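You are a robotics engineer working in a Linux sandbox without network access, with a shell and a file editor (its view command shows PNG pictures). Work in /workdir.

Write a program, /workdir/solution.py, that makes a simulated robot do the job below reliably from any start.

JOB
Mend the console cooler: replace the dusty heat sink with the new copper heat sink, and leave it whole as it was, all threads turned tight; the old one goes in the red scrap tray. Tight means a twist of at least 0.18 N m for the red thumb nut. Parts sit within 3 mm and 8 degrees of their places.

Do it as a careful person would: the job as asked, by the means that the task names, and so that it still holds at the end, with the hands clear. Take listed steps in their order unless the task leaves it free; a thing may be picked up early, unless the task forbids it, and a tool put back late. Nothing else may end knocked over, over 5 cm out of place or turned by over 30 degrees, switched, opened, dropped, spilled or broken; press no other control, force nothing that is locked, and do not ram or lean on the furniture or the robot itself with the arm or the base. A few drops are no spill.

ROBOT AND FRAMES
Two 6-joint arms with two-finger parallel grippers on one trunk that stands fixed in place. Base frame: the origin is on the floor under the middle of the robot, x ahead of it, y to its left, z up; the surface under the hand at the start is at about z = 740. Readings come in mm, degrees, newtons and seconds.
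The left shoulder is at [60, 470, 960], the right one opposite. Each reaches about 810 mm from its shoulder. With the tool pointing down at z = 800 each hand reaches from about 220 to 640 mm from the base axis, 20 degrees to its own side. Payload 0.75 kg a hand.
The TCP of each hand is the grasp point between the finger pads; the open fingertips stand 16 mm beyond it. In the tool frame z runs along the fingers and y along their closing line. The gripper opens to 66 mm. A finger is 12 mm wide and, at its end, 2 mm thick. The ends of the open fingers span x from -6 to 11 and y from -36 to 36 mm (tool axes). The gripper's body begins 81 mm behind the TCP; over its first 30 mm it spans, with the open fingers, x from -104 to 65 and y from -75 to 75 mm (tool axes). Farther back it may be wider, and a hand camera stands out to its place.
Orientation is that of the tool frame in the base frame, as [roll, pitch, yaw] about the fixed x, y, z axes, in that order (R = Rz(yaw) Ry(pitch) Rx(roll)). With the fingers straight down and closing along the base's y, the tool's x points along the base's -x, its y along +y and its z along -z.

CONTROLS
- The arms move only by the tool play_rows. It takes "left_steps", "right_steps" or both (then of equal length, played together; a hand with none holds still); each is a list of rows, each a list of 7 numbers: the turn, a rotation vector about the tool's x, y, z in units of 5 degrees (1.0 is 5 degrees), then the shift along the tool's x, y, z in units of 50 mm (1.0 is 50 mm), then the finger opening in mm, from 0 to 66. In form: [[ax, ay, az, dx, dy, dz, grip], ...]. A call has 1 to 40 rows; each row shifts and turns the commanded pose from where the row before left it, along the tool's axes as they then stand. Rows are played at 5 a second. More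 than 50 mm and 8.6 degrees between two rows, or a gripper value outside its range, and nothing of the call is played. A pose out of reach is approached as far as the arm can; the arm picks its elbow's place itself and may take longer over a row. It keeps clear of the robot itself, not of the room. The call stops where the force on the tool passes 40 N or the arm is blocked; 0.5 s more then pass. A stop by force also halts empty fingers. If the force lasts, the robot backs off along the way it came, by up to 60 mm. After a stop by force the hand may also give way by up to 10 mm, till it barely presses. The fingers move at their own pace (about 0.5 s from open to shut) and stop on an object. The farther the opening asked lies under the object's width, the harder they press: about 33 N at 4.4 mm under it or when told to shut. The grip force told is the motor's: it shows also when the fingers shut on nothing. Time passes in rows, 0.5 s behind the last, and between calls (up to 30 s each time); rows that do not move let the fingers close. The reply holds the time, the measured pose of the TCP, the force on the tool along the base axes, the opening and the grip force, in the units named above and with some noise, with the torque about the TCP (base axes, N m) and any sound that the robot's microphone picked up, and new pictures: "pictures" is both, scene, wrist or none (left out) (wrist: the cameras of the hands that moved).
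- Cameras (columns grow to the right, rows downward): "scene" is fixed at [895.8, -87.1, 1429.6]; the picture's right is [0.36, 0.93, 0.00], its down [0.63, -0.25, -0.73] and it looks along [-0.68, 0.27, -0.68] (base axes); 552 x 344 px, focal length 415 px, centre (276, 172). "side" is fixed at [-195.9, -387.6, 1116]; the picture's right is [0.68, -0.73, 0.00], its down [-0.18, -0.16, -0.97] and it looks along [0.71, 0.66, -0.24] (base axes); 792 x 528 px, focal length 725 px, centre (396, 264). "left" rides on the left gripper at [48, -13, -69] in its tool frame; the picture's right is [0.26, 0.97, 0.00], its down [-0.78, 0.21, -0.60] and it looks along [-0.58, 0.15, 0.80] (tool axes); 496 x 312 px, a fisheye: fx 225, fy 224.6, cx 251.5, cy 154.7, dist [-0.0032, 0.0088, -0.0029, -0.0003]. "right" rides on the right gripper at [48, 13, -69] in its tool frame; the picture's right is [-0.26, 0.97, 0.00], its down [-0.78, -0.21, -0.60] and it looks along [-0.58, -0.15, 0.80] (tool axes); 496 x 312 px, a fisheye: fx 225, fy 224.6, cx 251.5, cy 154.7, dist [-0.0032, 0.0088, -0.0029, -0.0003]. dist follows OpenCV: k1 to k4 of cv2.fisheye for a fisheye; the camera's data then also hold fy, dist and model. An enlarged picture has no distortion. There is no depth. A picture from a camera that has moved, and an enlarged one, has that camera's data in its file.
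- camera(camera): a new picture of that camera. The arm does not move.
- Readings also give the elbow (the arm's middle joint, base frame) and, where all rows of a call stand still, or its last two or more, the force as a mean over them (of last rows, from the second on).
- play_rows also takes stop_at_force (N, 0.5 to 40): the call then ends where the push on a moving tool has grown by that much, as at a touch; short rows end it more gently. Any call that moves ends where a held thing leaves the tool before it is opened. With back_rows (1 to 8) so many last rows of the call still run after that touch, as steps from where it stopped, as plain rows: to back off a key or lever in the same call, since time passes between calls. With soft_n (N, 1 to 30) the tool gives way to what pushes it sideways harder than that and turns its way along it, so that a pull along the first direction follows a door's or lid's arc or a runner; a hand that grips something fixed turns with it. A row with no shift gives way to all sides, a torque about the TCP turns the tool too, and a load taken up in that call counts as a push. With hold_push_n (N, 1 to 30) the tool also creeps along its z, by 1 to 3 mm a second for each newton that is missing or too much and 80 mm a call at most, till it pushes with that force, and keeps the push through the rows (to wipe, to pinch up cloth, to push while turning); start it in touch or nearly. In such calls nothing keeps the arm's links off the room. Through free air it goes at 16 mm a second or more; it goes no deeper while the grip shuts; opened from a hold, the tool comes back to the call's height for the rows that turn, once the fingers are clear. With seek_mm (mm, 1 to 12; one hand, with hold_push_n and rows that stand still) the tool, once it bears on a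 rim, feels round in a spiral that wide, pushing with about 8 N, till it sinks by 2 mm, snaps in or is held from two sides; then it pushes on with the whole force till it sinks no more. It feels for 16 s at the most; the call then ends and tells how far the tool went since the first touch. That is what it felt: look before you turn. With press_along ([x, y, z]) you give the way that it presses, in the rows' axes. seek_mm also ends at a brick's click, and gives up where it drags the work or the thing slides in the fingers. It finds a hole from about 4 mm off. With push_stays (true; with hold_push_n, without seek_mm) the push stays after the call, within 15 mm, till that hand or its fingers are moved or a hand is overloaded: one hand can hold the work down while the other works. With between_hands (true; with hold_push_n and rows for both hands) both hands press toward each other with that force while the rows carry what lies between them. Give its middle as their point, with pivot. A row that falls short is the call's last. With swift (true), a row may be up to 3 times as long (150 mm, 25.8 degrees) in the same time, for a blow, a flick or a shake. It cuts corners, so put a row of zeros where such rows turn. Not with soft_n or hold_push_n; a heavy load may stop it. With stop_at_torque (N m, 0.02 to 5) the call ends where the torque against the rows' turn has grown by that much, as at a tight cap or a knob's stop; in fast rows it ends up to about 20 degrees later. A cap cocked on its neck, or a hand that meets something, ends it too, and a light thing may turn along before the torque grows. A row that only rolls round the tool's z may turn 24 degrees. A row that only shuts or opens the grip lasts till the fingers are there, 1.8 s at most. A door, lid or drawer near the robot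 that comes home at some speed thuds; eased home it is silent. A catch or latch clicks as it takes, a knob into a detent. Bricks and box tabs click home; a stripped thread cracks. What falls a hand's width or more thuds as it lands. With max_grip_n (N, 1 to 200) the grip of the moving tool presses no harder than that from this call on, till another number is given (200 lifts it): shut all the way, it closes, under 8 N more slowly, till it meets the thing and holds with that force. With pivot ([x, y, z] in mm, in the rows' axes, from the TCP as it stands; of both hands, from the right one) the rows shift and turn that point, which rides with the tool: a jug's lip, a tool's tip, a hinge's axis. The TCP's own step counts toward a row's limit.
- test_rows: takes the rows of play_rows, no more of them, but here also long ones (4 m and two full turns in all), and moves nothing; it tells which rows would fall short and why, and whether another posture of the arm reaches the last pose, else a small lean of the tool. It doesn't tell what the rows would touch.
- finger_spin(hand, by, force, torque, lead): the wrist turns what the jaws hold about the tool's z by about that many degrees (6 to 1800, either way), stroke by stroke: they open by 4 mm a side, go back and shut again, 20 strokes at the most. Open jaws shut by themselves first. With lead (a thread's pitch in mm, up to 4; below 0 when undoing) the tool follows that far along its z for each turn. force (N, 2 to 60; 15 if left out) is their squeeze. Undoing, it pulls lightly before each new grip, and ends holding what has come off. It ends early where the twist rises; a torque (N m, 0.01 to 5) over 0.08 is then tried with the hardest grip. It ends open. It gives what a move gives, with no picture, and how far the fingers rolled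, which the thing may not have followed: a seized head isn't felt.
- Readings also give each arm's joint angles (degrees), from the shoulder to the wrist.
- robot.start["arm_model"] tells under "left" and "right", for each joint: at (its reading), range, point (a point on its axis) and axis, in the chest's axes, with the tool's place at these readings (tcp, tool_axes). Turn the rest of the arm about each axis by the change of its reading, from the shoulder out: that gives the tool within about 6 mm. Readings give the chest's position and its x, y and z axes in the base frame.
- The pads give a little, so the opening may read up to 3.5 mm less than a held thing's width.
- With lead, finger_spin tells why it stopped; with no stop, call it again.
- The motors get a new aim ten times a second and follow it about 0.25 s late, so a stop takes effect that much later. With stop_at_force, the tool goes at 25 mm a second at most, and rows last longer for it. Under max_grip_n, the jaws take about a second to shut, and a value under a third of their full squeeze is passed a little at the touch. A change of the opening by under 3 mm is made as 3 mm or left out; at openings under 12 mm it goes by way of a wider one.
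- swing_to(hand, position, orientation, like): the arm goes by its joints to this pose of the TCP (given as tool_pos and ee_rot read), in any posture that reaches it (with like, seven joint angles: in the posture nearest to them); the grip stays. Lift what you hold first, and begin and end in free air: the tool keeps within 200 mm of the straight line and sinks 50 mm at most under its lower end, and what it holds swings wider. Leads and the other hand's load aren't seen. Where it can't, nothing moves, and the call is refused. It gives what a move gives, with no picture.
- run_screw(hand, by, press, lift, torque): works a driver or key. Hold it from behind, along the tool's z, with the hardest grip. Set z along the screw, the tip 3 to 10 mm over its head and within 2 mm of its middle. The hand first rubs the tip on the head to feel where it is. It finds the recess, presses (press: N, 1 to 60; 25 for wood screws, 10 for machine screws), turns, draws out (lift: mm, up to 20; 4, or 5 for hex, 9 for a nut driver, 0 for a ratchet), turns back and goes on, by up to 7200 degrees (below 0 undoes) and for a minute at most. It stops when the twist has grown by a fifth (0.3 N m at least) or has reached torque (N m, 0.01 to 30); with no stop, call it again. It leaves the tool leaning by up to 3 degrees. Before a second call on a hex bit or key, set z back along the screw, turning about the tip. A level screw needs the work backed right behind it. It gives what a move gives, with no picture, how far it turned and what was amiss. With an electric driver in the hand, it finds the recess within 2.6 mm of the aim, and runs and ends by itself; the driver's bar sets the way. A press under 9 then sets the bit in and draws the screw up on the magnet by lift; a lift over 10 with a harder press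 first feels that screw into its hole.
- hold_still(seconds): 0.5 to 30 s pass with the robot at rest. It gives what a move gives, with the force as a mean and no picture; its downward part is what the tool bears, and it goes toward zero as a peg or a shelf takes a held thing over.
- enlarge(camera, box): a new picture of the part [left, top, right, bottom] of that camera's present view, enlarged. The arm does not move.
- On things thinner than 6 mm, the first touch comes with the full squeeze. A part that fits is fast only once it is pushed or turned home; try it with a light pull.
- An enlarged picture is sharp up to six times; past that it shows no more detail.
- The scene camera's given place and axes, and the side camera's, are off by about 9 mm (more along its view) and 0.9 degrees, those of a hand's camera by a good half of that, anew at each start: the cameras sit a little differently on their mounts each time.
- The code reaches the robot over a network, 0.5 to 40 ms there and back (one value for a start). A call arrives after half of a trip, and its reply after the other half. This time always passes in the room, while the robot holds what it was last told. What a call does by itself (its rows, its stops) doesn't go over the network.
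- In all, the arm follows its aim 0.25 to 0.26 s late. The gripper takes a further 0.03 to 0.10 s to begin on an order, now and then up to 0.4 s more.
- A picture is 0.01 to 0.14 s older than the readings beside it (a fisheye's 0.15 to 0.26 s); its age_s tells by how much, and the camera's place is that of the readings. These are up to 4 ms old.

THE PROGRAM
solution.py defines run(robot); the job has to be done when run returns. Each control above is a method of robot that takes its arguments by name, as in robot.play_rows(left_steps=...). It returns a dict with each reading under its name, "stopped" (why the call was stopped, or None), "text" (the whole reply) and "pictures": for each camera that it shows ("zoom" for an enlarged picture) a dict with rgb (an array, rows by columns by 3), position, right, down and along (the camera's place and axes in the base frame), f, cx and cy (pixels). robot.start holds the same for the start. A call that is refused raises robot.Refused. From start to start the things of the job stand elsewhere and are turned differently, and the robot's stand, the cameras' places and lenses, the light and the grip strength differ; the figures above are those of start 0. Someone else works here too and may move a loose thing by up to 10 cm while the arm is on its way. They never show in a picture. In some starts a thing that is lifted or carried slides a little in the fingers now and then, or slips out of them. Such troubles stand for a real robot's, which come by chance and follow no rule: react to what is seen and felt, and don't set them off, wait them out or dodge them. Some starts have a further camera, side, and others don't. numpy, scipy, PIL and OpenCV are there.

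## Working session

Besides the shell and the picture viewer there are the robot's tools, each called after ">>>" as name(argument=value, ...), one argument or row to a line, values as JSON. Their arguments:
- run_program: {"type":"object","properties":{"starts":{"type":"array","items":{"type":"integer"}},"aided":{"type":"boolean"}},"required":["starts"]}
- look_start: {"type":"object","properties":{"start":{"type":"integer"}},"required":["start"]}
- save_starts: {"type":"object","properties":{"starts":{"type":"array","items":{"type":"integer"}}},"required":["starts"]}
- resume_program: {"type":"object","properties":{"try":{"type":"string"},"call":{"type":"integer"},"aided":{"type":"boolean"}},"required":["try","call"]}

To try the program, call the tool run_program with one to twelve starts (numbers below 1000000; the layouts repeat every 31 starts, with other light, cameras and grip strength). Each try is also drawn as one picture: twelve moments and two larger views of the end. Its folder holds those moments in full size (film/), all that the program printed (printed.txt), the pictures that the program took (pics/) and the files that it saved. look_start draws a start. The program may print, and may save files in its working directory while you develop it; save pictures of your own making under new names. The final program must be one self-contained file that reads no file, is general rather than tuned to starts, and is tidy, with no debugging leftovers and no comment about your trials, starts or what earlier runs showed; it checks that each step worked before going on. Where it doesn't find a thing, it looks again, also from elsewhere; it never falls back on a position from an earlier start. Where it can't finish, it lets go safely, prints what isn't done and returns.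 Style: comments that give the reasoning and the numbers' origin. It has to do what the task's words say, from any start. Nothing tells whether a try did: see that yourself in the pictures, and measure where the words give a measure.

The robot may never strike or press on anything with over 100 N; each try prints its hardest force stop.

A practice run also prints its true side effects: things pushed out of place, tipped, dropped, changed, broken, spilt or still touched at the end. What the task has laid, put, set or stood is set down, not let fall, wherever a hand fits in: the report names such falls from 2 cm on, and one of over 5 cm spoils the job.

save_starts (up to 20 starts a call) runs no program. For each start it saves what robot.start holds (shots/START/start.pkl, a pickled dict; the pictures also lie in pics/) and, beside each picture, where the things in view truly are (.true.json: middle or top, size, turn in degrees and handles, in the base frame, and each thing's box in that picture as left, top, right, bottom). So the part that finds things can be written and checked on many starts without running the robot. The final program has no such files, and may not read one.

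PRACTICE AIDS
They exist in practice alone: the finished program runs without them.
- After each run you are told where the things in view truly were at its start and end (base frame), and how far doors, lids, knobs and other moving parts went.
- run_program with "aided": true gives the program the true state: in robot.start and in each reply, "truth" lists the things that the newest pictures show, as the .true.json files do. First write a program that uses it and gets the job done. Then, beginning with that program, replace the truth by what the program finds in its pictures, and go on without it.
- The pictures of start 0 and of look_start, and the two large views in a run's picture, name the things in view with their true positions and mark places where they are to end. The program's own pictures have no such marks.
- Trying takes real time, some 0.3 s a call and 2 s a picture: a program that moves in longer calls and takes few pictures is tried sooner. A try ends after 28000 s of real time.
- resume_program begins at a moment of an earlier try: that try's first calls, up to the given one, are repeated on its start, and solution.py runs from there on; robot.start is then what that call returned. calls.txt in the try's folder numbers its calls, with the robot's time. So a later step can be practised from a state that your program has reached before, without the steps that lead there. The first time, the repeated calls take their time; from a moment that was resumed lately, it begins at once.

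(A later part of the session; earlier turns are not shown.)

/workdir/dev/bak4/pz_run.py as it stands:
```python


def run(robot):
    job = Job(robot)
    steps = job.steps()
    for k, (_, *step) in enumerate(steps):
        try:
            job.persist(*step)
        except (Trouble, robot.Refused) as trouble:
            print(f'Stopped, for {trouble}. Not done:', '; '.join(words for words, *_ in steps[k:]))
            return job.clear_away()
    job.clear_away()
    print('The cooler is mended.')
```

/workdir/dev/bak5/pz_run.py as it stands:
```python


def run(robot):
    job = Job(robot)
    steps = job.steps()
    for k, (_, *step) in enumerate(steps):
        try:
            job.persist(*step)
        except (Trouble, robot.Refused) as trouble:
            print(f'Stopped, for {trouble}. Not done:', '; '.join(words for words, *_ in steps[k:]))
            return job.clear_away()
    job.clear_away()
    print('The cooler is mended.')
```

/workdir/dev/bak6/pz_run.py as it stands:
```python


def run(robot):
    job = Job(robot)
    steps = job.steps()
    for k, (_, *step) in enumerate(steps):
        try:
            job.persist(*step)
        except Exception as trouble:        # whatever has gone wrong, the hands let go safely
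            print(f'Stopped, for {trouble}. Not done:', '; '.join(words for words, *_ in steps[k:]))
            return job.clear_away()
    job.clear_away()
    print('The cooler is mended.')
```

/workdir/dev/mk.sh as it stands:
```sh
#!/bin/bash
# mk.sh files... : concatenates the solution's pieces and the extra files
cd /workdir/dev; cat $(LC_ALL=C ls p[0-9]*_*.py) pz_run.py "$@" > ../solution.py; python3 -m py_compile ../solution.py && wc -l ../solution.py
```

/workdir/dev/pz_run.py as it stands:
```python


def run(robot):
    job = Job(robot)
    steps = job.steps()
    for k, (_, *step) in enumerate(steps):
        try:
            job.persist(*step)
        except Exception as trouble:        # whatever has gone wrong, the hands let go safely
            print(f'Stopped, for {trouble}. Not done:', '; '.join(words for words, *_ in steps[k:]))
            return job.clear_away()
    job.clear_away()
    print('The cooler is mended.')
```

```bash
cd /workdir/dev; ./mk.sh; cd ../runs; for s in 514 452 390; do echo == $s; awk '/STEP make the/,/STEP take off the first/' 063_start$s/log.txt | cut -c1-170; grep -h "RECOVER\|TEXT" 063_start$s/log.txt | cut -c1-200; grep -h "twist" 063_start$s/log.txt | tail -3 | cut -c1-220; done; echo == 549; awk '/STEP fit the clamp/,/STEP screw on the first/' 063_start549/log.txt | cut -c1-200 | head -70
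```

```text
2120 ../solution.py
== 514
  96   141 STEP make the workplace ready
 101   150   fit p32 console 0.86 401 moved [-0.4  0.4 -0.6 -0.1  0.1  0.1]
 105   154   lower None 2:1.8(0.4,0.9)2 0:-1.4(-0.2,1.0)2
 108   158   grip 15.0 19.8 [4.8, -5.2, 0.5] [462.4  60.4 846.4]
 109   161   lift miss [ 4.  -3.2  0.2] [18.0, -18.2, -5.6] 15.0
 113   164   fit p33 console 0.84 384 moved [ 1.4  0.4  0.2 -0.  -0.   0.8]
 113   164 STEP take off the first thumb nut
 669   889    TEXT stopped in row 7 (left hand): the held thing left the tool; the commanded pose is now the measured one ['heard: thud']
 669   889 RECOVER the first thumb nut is not where it was | console 442 71 801 y-86 t0; copper 447 71 787 y-86 t0; collar 448 70 813 y-86 t0; fan 448 70 822 y-86 t0; bar 447 70 834 y-86 t0; nut 328 5
 831  1084 RECOVER the second thumb nut is not where it was | console 440 72 801 y-85 t0; copper 445 73 787 y-85 t0; collar 446 72 813 y-85 t0; fan 446 72 822 y-85 t0; bar 446 72 835 y-85 t0; nut 328 
1236  1542   twist first thumb nut -163:0.02 -160:0.02 -157:0.04 -154:0.30 -149:0.22 -143:0.13 -139:0.17 -134:0.29 -131:0.49
1254  1560   twist second thumb nut -163:0.01 -160:0.02 -157:0.02 -153:0.14 -149:0.34
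1275  1580   twist first thumb nut -163:0.01 -160:0.03 -157:0.02 -154:0.30 -149:0.26 -143:0.02 -133:0.33
== 452
  77   113 STEP make the workplace ready
  82   122   fit p23 console 0.88 389 moved [-0.2  0.2 -0.2 -0.1 -0.   0.1]
  86   126   lower None 2:3.9(0.5,-0.3)4 0:1.3(0.4,-0.2)3
  89   130   grip 15.1 18.9 [-5.7, 6.6, -1.1] [463.1  60.6 846.4]
  90   133   lift miss [ 3.6 -2.9  0.4] [18.7, -19.2, -1.9] 15.1
  94   137   fit p24 console 0.88 398 moved [ 1.1  0.5 -0.2 -0.  -0.   0.5]
  94   137 STEP take off the first thumb nut
 974  1265   twist second thumb nut -163:0.02 -160:0.01 -157:0.03 -153:0.08 -141:0.12 -136:0.14 -132:0.15 -127:0.18 -122:0.20 -117:0.23 -112:0.27 -108:0.34
 996  1287   twist first thumb nut -163:-0.02 -160:0.01 -157:-0.01 -153:0.18 -148:0.21 -143:0.21 -139:0.29
1019  1309   twist second thumb nut -163:0.03 -160:0.03 -157:0.02 -154:0.22 -148:0.13 -144:0.21 -140:0.36
== 390
  61    91 STEP make the workplace ready
  66   100   fit p16 console 0.87 480 moved [-0.6  0.1 -0.6 -0.1  0.   0.1]
  70   104   lower None 2:2.2(1.3,1.0)4 0:0.6(1.3,0.1)3
  73   107   grip 15.2 18.6 [-0.3, -0.3, 0.4] [465.7  64.2 845.6]
  74   110   lift miss [ 5.  -3.7  0.4] [19.1, -19.3, -5.1] 15.2
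  78   114   fit p17 console 0.86 464 moved [ 1.4  0.9  0.2 -0.1  0.   0.9]
  78   114 STEP take off the first thumb nut
 986  1286   twist second thumb nut -163:0.05 -160:0.03 -157:0.03 -155:0.37
1006  1305   twist first thumb nut -163:0.04 -160:0.04 -157:0.02 -154:0.24 -149:0.28 -145:0.34
1024  1323   twist second thumb nut -163:-0.00 -160:-0.01 -157:0.01 -155:0.36
== 549
 554   744 STEP fit the clamp bar
 554   744   plan clamp bar left lean 0 [363.  30. 830.] -85 True
 558   750   fit p71 clamp bar 0.88 251 moved [-0.   0.  -0.7  0.2 -0.6  0.1]
 561   753   fit p72 clamp bar 0.82 251 moved [ 0.1 -0.1  0.5  0.  -0.3  0. ]
 565   757   lower None 2:1.6(-0.2,0.3)2 0:-1.5(-1.4,0.8)2
 568   760   grip 15.0 19.4 [5.2, -2.4, 0.1] [522.8 281.6 756.3]
 569   761   lift miss [-0.6  0.8 -0.5] [7.8, -3.3, -5.8] 15.0
 570   762   lift miss [ 0.3  0.4 -1.1] [0.3, -1.5, -5.6] 15.0
 571   763   lift miss [0.5 0.  0.7] [10.9, -4.4, -6.3] 15.0
 572   764   lift miss [0.2 0.1 0.8] [6.8, -2.8, -6.4] 15.0
 576   770   held p73 clamp bar 0.88 199 moved [ 0.5 -0.1 -0.  -0.1  0.4  0.1]
 576   770   fit p73 console 0.89 426 moved [ 0.  -0.  -0.  -0.3 -0.1  0. ]
 592   785   lower -0.5 21:20.6(-0.3,-0.1)2 19:20.3(0.2,-0.5)3 17:17.3(-0.2,0.1)3 15:15.7(-0.2,0.3)2 13:14.8(0.2,-0.9)3 7:8.2(-0.5,-0.2)3 3:4.7(0.3,-0.9)2 1:3.0(0.3,-1.1)3 -1:-0.5(-0.2,0.0)2 -3:-0.4(-
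 596   789   fit p74 console 0.88 484 moved [ 0.3 -0.1 -0.1  0.2  0.1 -0. ]
 596   789   fit p74 clamp bar 0.75 251 moved [ 0.8  0.7 -0.3 -0.   0.2  0. ]
 596   789 STEP screw on the first thumb nut
```

```bash
cd /workdir/dev; ./mk.sh; awk 'length>109' ../solution.py | wc -l; grep -n -i -E "start [0-9]|trial|debug|say\(|open\(|pickle|truth" ../solution.py; tail -14 ../solution.py; cp ../solution.py cand_064.py; mkdir -p bak6; cp p*_*.py bak6/; ls -d ../runs/*start6[0-9][0-9] 2>/dev/null
```

```text
2120 ../solution.py
0
                ('check the scrap tray', self.check_scrap)]


def run(robot):
    job = Job(robot)
    steps = job.steps()
    for k, (_, *step) in enumerate(steps):
        try:
            job.persist(*step)
        except Exception as trouble:        # whatever has gone wrong, the hands let go safely
            print(f'Stopped, for {trouble}. Not done:', '; '.join(words for words, *_ in steps[k:]))
            return job.clear_away()
    job.clear_away()
    print('The cooler is mended.')
```

>>> run_program(
  starts=[607,611,613,616,620,623,626,629,632,636],
)

```text
start 607: the program ran to its end; ended at 1381 s after 1109 calls; force stops 1, the hardest at 40 N; side effects: none; picture: runs/064_start607/film.png
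truly, at the start (base frame, mm): open games console middle [455.0, 57.0, 801.0], turned -86.0 degrees; copper heat sink middle [534.0, -162.0, 768.0], turned -96.0 degrees; blue air collar middle [460.0, 58.0, 813.0], turned -86.0 degrees; processor fan middle [460.0, 58.0, 822.0], turned -86.0 degrees; clamp bar middle [460.0, 58.0, 834.0], turned -86.0 degrees; red thumb nut middle [457.0, 106.0, 846.0], turned -86.0 degrees; red thumb nut middle [464.0, 10.0, 846.0], turned -86.0 degrees; dusty heat sink middle [460.0, 58.0, 787.0], turned -86.0 degrees; scrap tray top [517.0, 301.0, 756.0], turned -91.0 degrees; red scrap tray middle [517.0, 301.0, 766.0], turned -91.0 degrees; beige job board middle [459.0, 56.0, 746.0], turned -91.0 degrees
truly, at the end (base frame, mm): open games console middle [437.0, 68.0, 801.0], turned -87.0 degrees; copper heat sink middle [442.0, 69.0, 787.0], turned -87.0 degrees; blue air collar middle [442.0, 67.0, 813.0], turned -87.0 degrees; processor fan middle [442.0, 67.0, 822.0], turned -87.0 degrees; clamp bar middle [442.0, 67.0, 834.0], turned -87.0 degrees; red thumb nut middle [444.0, 20.0, 846.0], turned 164.0 degrees; red thumb nut middle [439.0, 116.0, 846.0], turned 131.0 degrees; dusty heat sink middle [519.0, 301.0, 772.0], turned -15.0 degrees; scrap tray top [517.0, 300.0, 756.0], turned -91.0 degrees; red scrap tray middle [517.0, 300.0, 766.0], turned -91.0 degrees
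Trying again: the second thumb nut is not where it was
Trying again: the dusty heat sink is not where it was
Trying again: the first thumb nut is not where it was
Trying again: the second thumb nut is not where it was
Trying again: the fingers slid off the second thumb nut
The cooler is mended.

start 611: the program ran to its end; ended at 1267 s after 967 calls; force stops 0; side effects: none; picture: runs/064_start611/film.png
truly, at the start (base frame, mm): open games console middle [357.0, 28.0, 801.0], turned -87.0 degrees; copper heat sink middle [464.0, -182.0, 768.0], turned 62.0 degrees; blue air collar middle [362.0, 28.0, 813.0], turned -87.0 degrees; processor fan middle [362.0, 28.0, 822.0], turned -87.0 degrees; clamp bar middle [362.0, 28.0, 834.0], turned -87.0 degrees; red thumb nut middle [359.0, 76.0, 846.0], turned -87.0 degrees; red thumb nut middle [365.0, -20.0, 846.0], turned -87.0 degrees; dusty heat sink middle [362.0, 28.0, 787.0], turned -87.0 degrees; scrap tray top [419.0, 282.0, 756.0], turned -89.0 degrees; beige job board middle [367.0, 36.0, 746.0], turned -89.0 degrees; red scrap tray middle [419.0, 282.0, 766.0], turned -89.0 degrees; console cooler leaflet middle [663.0, 105.0, 873.0], turned -93.0 degrees
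truly, at the end (base frame, mm): open games console middle [354.0, 24.0, 801.0], turned -88.0 degrees; copper heat sink middle [359.0, 25.0, 787.0], turned 92.0 degrees; blue air collar middle [360.0, 24.0, 813.0], turned -88.0 degrees; processor fan middle [360.0, 24.0, 822.0], turned -88.0 degrees; clamp bar middle [360.0, 24.0, 834.0], turned -89.0 degrees; red thumb nut middle [358.0, 73.0, 846.0], turned 51.0 degrees; red thumb nut middle [361.0, -23.0, 846.0], turned 34.0 degrees; dusty heat sink middle [420.0, 284.0, 772.0], turned -30.0 degrees; scrap tray top [420.0, 282.0, 756.0], turned -89.0 degrees; red scrap tray middle [420.0, 282.0, 766.0], turned -89.0 degrees
Trying again: the first thumb nut is not where it was
The cooler is mended.

start 613: the program ran to its end; ended at 1206 s after 938 calls; force stops 0; side effects: none; picture: runs/064_start613/film.png
truly, at the start (base frame, mm): open games console middle [353.0, 69.0, 801.0], turned -89.0 degrees; copper heat sink middle [473.0, -93.0, 768.0], turned 79.0 degrees; blue air collar middle [358.0, 69.0, 813.0], turned -89.0 degrees; processor fan middle [358.0, 69.0, 822.0], turned -89.0 degrees; clamp bar middle [358.0, 69.0, 834.0], turned -89.0 degrees; red thumb nut middle [357.0, 117.0, 846.0], turned -89.0 degrees; red thumb nut middle [359.0, 21.0, 846.0], turned -89.0 degrees; dusty heat sink middle [358.0, 69.0, 787.0], turned -89.0 degrees; scrap tray top [426.0, 304.0, 756.0], turned -92.0 degrees; beige job board middle [364.0, 61.0, 746.0], turned -92.0 degrees; red scrap tray middle [426.0, 304.0, 766.0], turned -92.0 degrees; console cooler leaflet middle [660.0, 98.0, 873.0], turned -95.0 degrees
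truly, at the end (base frame, mm): open games console middle [350.0, 72.0, 801.0], turned -88.0 degrees; copper heat sink middle [355.0, 72.0, 787.0], turned 92.0 degrees; blue air collar middle [356.0, 71.0, 813.0], turned -88.0 degrees; processor fan middle [356.0, 71.0, 822.0], turned -88.0 degrees; clamp bar middle [355.0, 71.0, 834.0], turned -88.0 degrees; red thumb nut middle [353.0, 120.0, 846.0], turned 23.0 degrees; red thumb nut middle [356.0, 24.0, 846.0], turned 56.0 degrees; dusty heat sink middle [427.0, 305.0, 772.0], turned -32.0 degrees; scrap tray top [426.0, 304.0, 756.0], turned -91.0 degrees; red scrap tray middle [426.0, 304.0, 766.0], turned -91.0 degrees
The cooler is mended.

start 616: the program ran to its end; ended at 1283 s after 964 calls; force stops 0; side effects: none; picture: runs/064_start616/film.png
truly, at the start (base frame, mm): open games console middle [344.0, -25.0, 801.0], turned -94.0 degrees; copper heat sink middle [445.0, -221.0, 768.0], turned -3.0 degrees; blue air collar middle [349.0, -25.0, 813.0], turned -94.0 degrees; processor fan middle [349.0, -25.0, 822.0], turned -94.0 degrees; clamp bar middle [349.0, -25.0, 834.0], turned -94.0 degrees; red thumb nut middle [352.0, 23.0, 846.0], turned -94.0 degrees; red thumb nut middle [345.0, -73.0, 846.0], turned -94.0 degrees; dusty heat sink middle [349.0, -25.0, 787.0], turned -94.0 degrees; scrap tray top [398.0, 238.0, 756.0], turned -89.0 degrees; red scrap tray middle [398.0, 238.0, 766.0], turned -89.0 degrees; beige job board middle [348.0, -8.0, 746.0], turned -89.0 degrees; console cooler leaflet middle [643.0, -23.0, 873.0], turned -89.0 degrees
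truly, at the end (base frame, mm): open games console middle [341.0, -24.0, 801.0], turned -94.0 degrees; copper heat sink middle [346.0, -24.0, 787.0], turned 86.0 degrees; blue air collar middle [347.0, -24.0, 813.0], turned -94.0 degrees; processor fan middle [347.0, -23.0, 822.0], turned -94.0 degrees; clamp bar middle [347.0, -24.0, 834.0], turned -94.0 degrees; red thumb nut middle [349.0, 24.0, 846.0], turned 19.0 degrees; red thumb nut middle [343.0, -72.0, 846.0], turned 92.0 degrees; dusty heat sink middle [407.0, 237.0, 772.0], turned 151.0 degrees; scrap tray top [398.0, 238.0, 756.0], turned -89.0 degrees; red scrap tray middle [398.0, 238.0, 766.0], turned -89.0 degrees
The cooler is mended.

start 620: the program ran to its end; ended at 1203 s after 938 calls; force stops 0; side effects: none; picture: runs/064_start620/film.png
truly, at the start (base frame, mm): open games console middle [369.0, 101.0, 801.0], turned -86.0 degrees; copper heat sink middle [449.0, -75.0, 768.0], turned -17.0 degrees; blue air collar middle [374.0, 102.0, 813.0], turned -86.0 degrees; processor fan middle [374.0, 102.0, 822.0], turned -86.0 degrees; clamp bar middle [374.0, 102.0, 834.0], turned -86.0 degrees; red thumb nut middle [371.0, 149.0, 846.0], turned -86.0 degrees; red thumb nut middle [377.0, 54.0, 846.0], turned -86.0 degrees; dusty heat sink middle [374.0, 102.0, 787.0], turned -86.0 degrees; scrap tray top [416.0, 305.0, 756.0], turned -91.0 degrees; beige job board middle [356.0, 62.0, 746.0], turned -91.0 degrees; red scrap tray middle [416.0, 305.0, 766.0], turned -91.0 degrees; console cooler leaflet middle [635.0, 13.0, 873.0], turned -102.0 degrees
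truly, at the end (base frame, mm): open games console middle [361.0, 107.0, 801.0], turned -86.0 degrees; copper heat sink middle [366.0, 108.0, 787.0], turned 94.0 degrees; blue air collar middle [366.0, 107.0, 813.0], turned -86.0 degrees; processor fan middle [366.0, 107.0, 822.0], turned -86.0 degrees; clamp bar middle [366.0, 107.0, 834.0], turned -85.0 degrees; red thumb nut middle [362.0, 155.0, 846.0], turned -7.0 degrees; red thumb nut middle [369.0, 59.0, 846.0], turned -53.0 degrees; dusty heat sink middle [418.0, 306.0, 772.0], turned -31.0 degrees; scrap tray top [416.0, 305.0, 756.0], turned -91.0 degrees; red scrap tray middle [416.0, 305.0, 766.0], turned -91.0 degrees
Trying again: the first thumb nut is not where it was
The cooler is mended.

start 623: the program ran to its end; ended at 1190 s after 933 calls; force stops 0; side effects: none; picture: runs/064_start623/film.png
truly, at the start (base frame, mm): open games console middle [430.0, -160.0, 801.0], turned -146.0 degrees; copper heat sink middle [322.0, -398.0, 768.0], turned 125.0 degrees; blue air collar middle [433.0, -164.0, 813.0], turned -146.0 degrees; processor fan middle [433.0, -164.0, 822.0], turned -146.0 degrees; clamp bar middle [433.0, -164.0, 834.0], turned -146.0 degrees; red thumb nut middle [473.0, -137.0, 846.0], turned -146.0 degrees; red thumb nut middle [393.0, -191.0, 846.0], turned -146.0 degrees; dusty heat sink middle [433.0, -164.0, 787.0], turned -146.0 degrees; scrap tray top [641.0, -77.0, 756.0], turned -140.0 degrees; console cooler leaflet middle [611.0, -430.0, 873.0], turned -144.0 degrees; beige job board middle [418.0, -193.0, 746.0], turned -140.0 degrees
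truly, at the end (base frame, mm): open games console middle [429.0, -161.0, 801.0], turned -147.0 degrees; copper heat sink middle [432.0, -165.0, 787.0], turned -147.0 degrees; blue air collar middle [432.0, -165.0, 813.0], turned -147.0 degrees; processor fan middle [432.0, -165.0, 822.0], turned -147.0 degrees; clamp bar middle [432.0, -165.0, 834.0], turned -147.0 degrees; red thumb nut middle [472.0, -139.0, 846.0], turned -72.0 degrees; red thumb nut middle [392.0, -192.0, 846.0], turned -37.0 degrees; dusty heat sink middle [645.0, -74.0, 772.0], turned 130.0 degrees; scrap tray top [641.0, -77.0, 756.0], turned -140.0 degrees; beige job board middle [418.0, -193.0, 746.0], turned -140.0 degrees; console cooler leaflet middle [611.0, -430.0, 873.0], turned -144.0 degrees
Trying again: the clamp bar is not where it was
The cooler is mended.

start 626: the program ran to its end; ended at 1163 s after 929 calls; force stops 0; side effects: none; picture: runs/064_start626/film.png
truly, at the start (base frame, mm): open games console middle [354.0, -159.0, 801.0], turned -142.0 degrees; copper heat sink middle [266.0, -387.0, 768.0], turned -118.0 degrees; blue air collar middle [357.0, -163.0, 813.0], turned -142.0 degrees; processor fan middle [357.0, -163.0, 822.0], turned -142.0 degrees; clamp bar middle [357.0, -163.0, 834.0], turned -142.0 degrees; red thumb nut middle [395.0, -134.0, 846.0], turned -142.0 degrees; red thumb nut middle [319.0, -193.0, 846.0], turned -142.0 degrees; dusty heat sink middle [357.0, -163.0, 787.0], turned -142.0 degrees; scrap tray top [574.0, -12.0, 756.0], turned -136.0 degrees; beige job board middle [360.0, -144.0, 746.0], turned -136.0 degrees; console cooler leaflet middle [630.0, -347.0, 873.0], turned -124.0 degrees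; red scrap tray middle [574.0, -12.0, 766.0], turned -136.0 degrees
truly, at the end (base frame, mm): open games console middle [351.0, -164.0, 801.0], turned -143.0 degrees; copper heat sink middle [354.0, -167.0, 787.0], turned -143.0 degrees; blue air collar middle [355.0, -168.0, 813.0], turned -143.0 degrees; processor fan middle [355.0, -168.0, 822.0], turned -143.0 degrees; clamp bar middle [355.0, -168.0, 834.0], turned -143.0 degrees; red thumb nut middle [392.0, -139.0, 846.0], turned -83.0 degrees; red thumb nut middle [316.0, -197.0, 846.0], turned -28.0 degrees; dusty heat sink middle [574.0, -10.0, 772.0], turned 59.0 degrees; scrap tray top [574.0, -13.0, 756.0], turned -136.0 degrees; beige job board middle [360.0, -144.0, 746.0], turned -136.0 degrees; console cooler leaflet middle [630.0, -347.0, 873.0], turned -124.0 degrees
The cooler is mended.

start 629: the program ran to its end; ended at 1249 s after 941 calls; force stops 0; side effects: none; picture: runs/064_start629/film.png
truly, at the start (base frame, mm): open games console middle [376.0, 65.0, 801.0], turned -82.0 degrees; copper heat sink middle [484.0, -102.0, 768.0], turned -66.0 degrees; blue air collar middle [381.0, 66.0, 813.0], turned -82.0 degrees; processor fan middle [381.0, 66.0, 822.0], turned -82.0 degrees; clamp bar middle [381.0, 66.0, 834.0], turned -82.0 degrees; red thumb nut middle [374.0, 113.0, 846.0], turned -82.0 degrees; red thumb nut middle [388.0, 18.0, 846.0], turned -82.0 degrees; dusty heat sink middle [381.0, 66.0, 787.0], turned -82.0 degrees; scrap tray top [411.0, 257.0, 756.0], turned -85.0 degrees; beige job board middle [379.0, 8.0, 746.0], turned -85.0 degrees; red scrap tray middle [411.0, 257.0, 766.0], turned -85.0 degrees; console cooler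 leaflet middle [670.0, 2.0, 873.0], turned -85.0 degrees
truly, at the end (base frame, mm): open games console middle [374.0, 68.0, 801.0], turned -81.0 degrees; copper heat sink middle [379.0, 69.0, 787.0], turned -81.0 degrees; blue air collar middle [380.0, 69.0, 813.0], turned -81.0 degrees; processor fan middle [379.0, 69.0, 822.0], turned -81.0 degrees; clamp bar middle [379.0, 68.0, 834.0], turned -82.0 degrees; red thumb nut middle [372.0, 116.0, 846.0], turned 27.0 degrees; red thumb nut middle [386.0, 21.0, 846.0], turned -47.0 degrees; dusty heat sink middle [414.0, 259.0, 772.0], turned -24.0 degrees; scrap tray top [411.0, 257.0, 756.0], turned -85.0 degrees; red scrap tray middle [411.0, 257.0, 766.0], turned -85.0 degrees
The cooler is mended.

start 632: the program ran to its end; ended at 1246 s after 972 calls; force stops 0; side effects: none; picture: runs/064_start632/film.png
truly, at the start (base frame, mm): open games console middle [341.0, 63.0, 801.0], turned -90.0 degrees; copper heat sink middle [446.0, -211.0, 768.0], turned -111.0 degrees; blue air collar middle [346.0, 63.0, 813.0], turned -90.0 degrees; processor fan middle [346.0, 63.0, 822.0], turned -90.0 degrees; clamp bar middle [346.0, 63.0, 834.0], turned -90.0 degrees; red thumb nut middle [346.0, 111.0, 846.0], turned -90.0 degrees; red thumb nut middle [347.0, 15.0, 846.0], turned -90.0 degrees; dusty heat sink middle [346.0, 63.0, 787.0], turned -90.0 degrees; scrap tray top [431.0, 273.0, 756.0], turned -95.0 degrees; beige job board middle [355.0, 34.0, 746.0], turned -95.0 degrees; red scrap tray middle [431.0, 273.0, 766.0], turned -95.0 degrees; console cooler leaflet middle [665.0, 102.0, 873.0], turned -92.0 degrees
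truly, at the end (base frame, mm): open games console middle [337.0, 67.0, 801.0], turned -88.0 degrees; copper heat sink middle [342.0, 67.0, 787.0], turned 92.0 degrees; blue air collar middle [342.0, 67.0, 813.0], turned -88.0 degrees; processor fan middle [342.0, 67.0, 822.0], turned -88.0 degrees; clamp bar middle [342.0, 67.0, 834.0], turned -88.0 degrees; red thumb nut middle [341.0, 115.0, 846.0], turned 144.0 degrees; red thumb nut middle [344.0, 19.0, 846.0], turned 51.0 degrees; dusty heat sink middle [433.0, 277.0, 772.0], turned -35.0 degrees; scrap tray top [431.0, 274.0, 756.0], turned -95.0 degrees; red scrap tray middle [431.0, 274.0, 766.0], turned -95.0 degrees
The cooler is mended.

start 636: the program ran to its end; ended at 1761 s after 1327 calls; force stops 0; side effects: none; picture: runs/064_start636/film.png
truly, at the start (base frame, mm): open games console middle [378.0, 38.0, 801.0], turned -87.0 degrees; copper heat sink middle [473.0, -139.0, 768.0], turned 0.0 degrees; blue air collar middle [383.0, 38.0, 813.0], turned -87.0 degrees; processor fan middle [383.0, 38.0, 822.0], turned -87.0 degrees; clamp bar middle [383.0, 38.0, 834.0], turned -87.0 degrees; red thumb nut middle [381.0, 86.0, 846.0], turned -87.0 degrees; red thumb nut middle [385.0, -10.0, 846.0], turned -87.0 degrees; dusty heat sink middle [383.0, 38.0, 787.0], turned -87.0 degrees; scrap tray top [396.0, 260.0, 756.0], turned -84.0 degrees; beige job board middle [365.0, 11.0, 746.0], turned -84.0 degrees; red scrap tray middle [396.0, 260.0, 766.0], turned -84.0 degrees; console cooler leaflet middle [648.0, 89.0, 873.0], turned -95.0 degrees
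truly, at the end (base frame, mm): open games console middle [374.0, 37.0, 801.0], turned -88.0 degrees; copper heat sink middle [379.0, 38.0, 787.0], turned -88.0 degrees; blue air collar middle [378.0, 38.0, 813.0], turned -88.0 degrees; processor fan middle [378.0, 38.0, 822.0], turned -88.0 degrees; clamp bar middle [378.0, 38.0, 834.0], turned -88.0 degrees; red thumb nut middle [377.0, 85.0, 846.0], turned -116.0 degrees; red thumb nut middle [381.0, -11.0, 846.0], turned -125.0 degrees; dusty heat sink middle [399.0, 259.0, 772.0], turned -24.0 degrees; scrap tray top [396.0, 260.0, 756.0], turned -84.0 degrees; red scrap tray middle [396.0, 260.0, 766.0], turned -84.0 degrees
The cooler is mended.
```

```bash
cd /workdir/runs; cmp ../solution.py 064_start636/solution.py && echo same; cp ../solution.py ../dev/good_064.py; python3 - <<'E'
import glob,numpy as np
from PIL import Image,ImageDraw
ims=[]
for s in (607,611,613,616,620,623,626,629,632,636):
    f=sorted(glob.glob(f'064_start{s}/film/*.png'))
    a,b=[np.asarray(Image.open(x).convert('RGB')).astype(float).mean(2) for x in (f[0],f[-1])]
    im=Image.fromarray(np.dstack([a,b,b]).astype(np.uint8)).resize((420,262)); ImageDraw.Draw(im).text((4,4),str(s),fill=(255,255,0)); ims.append(im)
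for s in (607,636):
    im=Image.open(sorted(glob.glob(f'064_start{s}/film/*.png'))[-1]).convert('RGB').resize((420,262)); ImageDraw.Draw(im).text((4,4),f'{s} end',fill=(255,255,0)); ims.append(im)
M=Image.new('RGB',(420*3,262*4))
for k,im in enumerate(ims): M.paste(im,(420*(k%3),262*(k//3)))
M.save('/tmp/m.png')
E
grep -h RECOVER 063_start514/log.txt | cut -c1-330; awk '/RECOVER the first/{c=12} c&&c--' 063_start514/log.txt | cut -c1-160
```

```text
same
 669   889 RECOVER the first thumb nut is not where it was | console 442 71 801 y-86 t0; copper 447 71 787 y-86 t0; collar 448 70 813 y-86 t0; fan 448 70 822 y-86 t0; bar 447 70 834 y-86 t0; nut 328 561 747 y54 t180; nut 621 273 747 y159 t0; dusty  518 302 772 y-16 t0; tray 517 301 766 y-91 t0
 831  1084 RECOVER the second thumb nut is not where it was | console 440 72 801 y-85 t0; copper 445 73 787 y-85 t0; collar 446 72 813 y-85 t0; fan 446 72 822 y-85 t0; bar 446 72 835 y-85 t0; nut 328 561 747 y54 t180; nut 441 120 846 y142 t0; dusty  518 302 772 y-16 t0; tray 517 301 766 y-91 t0
 669   889 RECOVER the first thumb nut is not where it was | console 442 71 801 y-86 t0; copper 447 71 787 y-86 t0; collar 448 70 813 y-86 t0; fan 448 70 822 y-
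 674   894   cand p90 first thumb nut [('0.35', 617, 275), ('0.11', 487, 327), ('0.11', 548, 270), ('0.08', 548, 332), ('0.07', 509, 323)]
 676   896   fit p91 first thumb nut 0.66 188 moved [ 5.3 -3.7  2.6 -0.6 -1.1 -0.1]
 678   897   fit p92 first thumb nut 0.32 223 moved [ 0.4  8.   8.1  4.3 -2.  -0.8]
 680   898   fit p93 first thumb nut 0.27 221 moved [ 1.8  3.1  6.7 -0.7 -1.3 -0.3]
 682   900   fit p94 first thumb nut 0.27 222 moved [-1.4  3.5 15.6  1.9  1.5 -0.1]
 684   901   fit p95 first thumb nut 0.37 222 moved [ 5.1 -8.2 12.8  0.5  0.7 -0.3]
 687   904   cand p96 first thumb nut [('0.02', 290, 272), ('0.02', 568, -229), ('0.02', 390, 208), ('0.02', 382, 58)]
 691   909   cand p97 first thumb nut [('0.17', 502, 319), ('0.10', 493, 290), ('0.08', 502, 269), ('0.05', 523, 256), ('0.04', 523, 280)]
 693   910   fit p98 first thumb nut 0.24 214 moved [-11.2   1.9  12.4  -1.2   0.9  -0.1]
 695   912   fit p99 first thumb nut 0.29 222 moved [ 2.8  2.   6.7 -0.3 -0.   0. ]
 697   913   fit p100 first thumb nut 0.25 222 moved [ 2.2 -2.8 -5.1  0.1  0.5  0. ]
```

View /tmp/m.png

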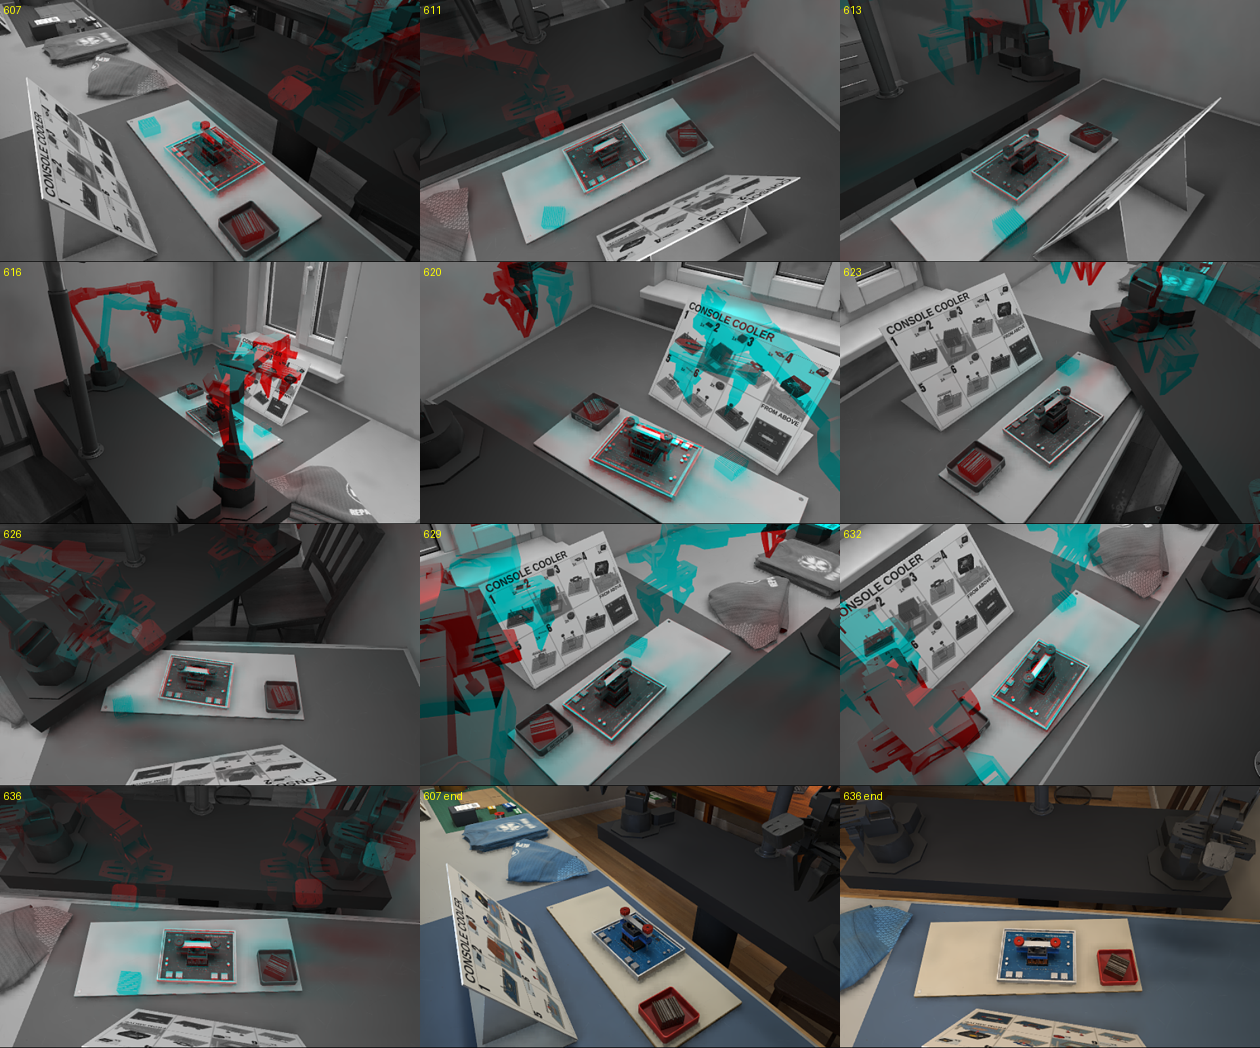

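View /workdir/runs/064_start607/film.png

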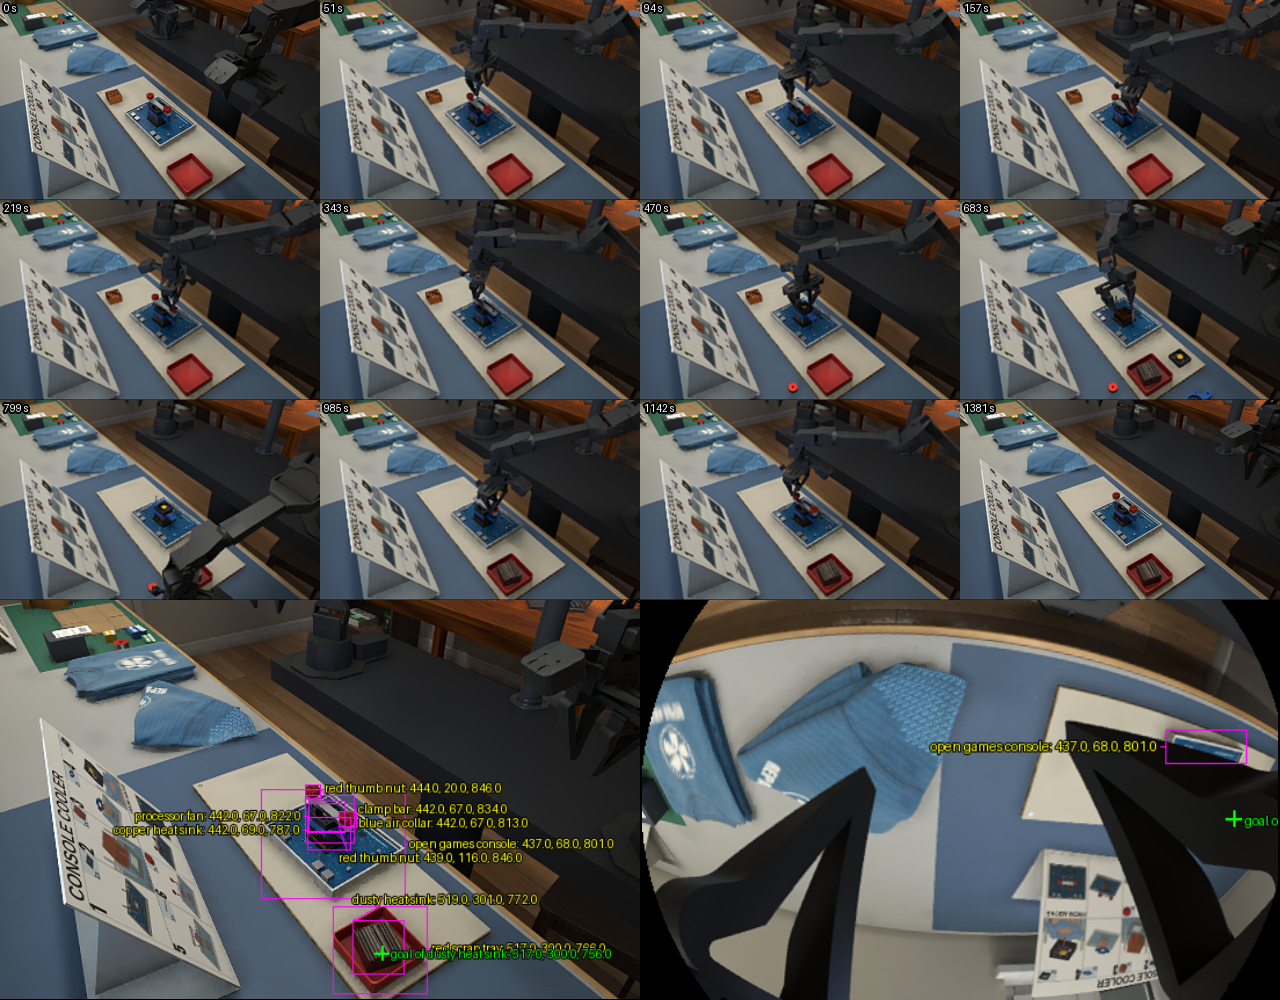

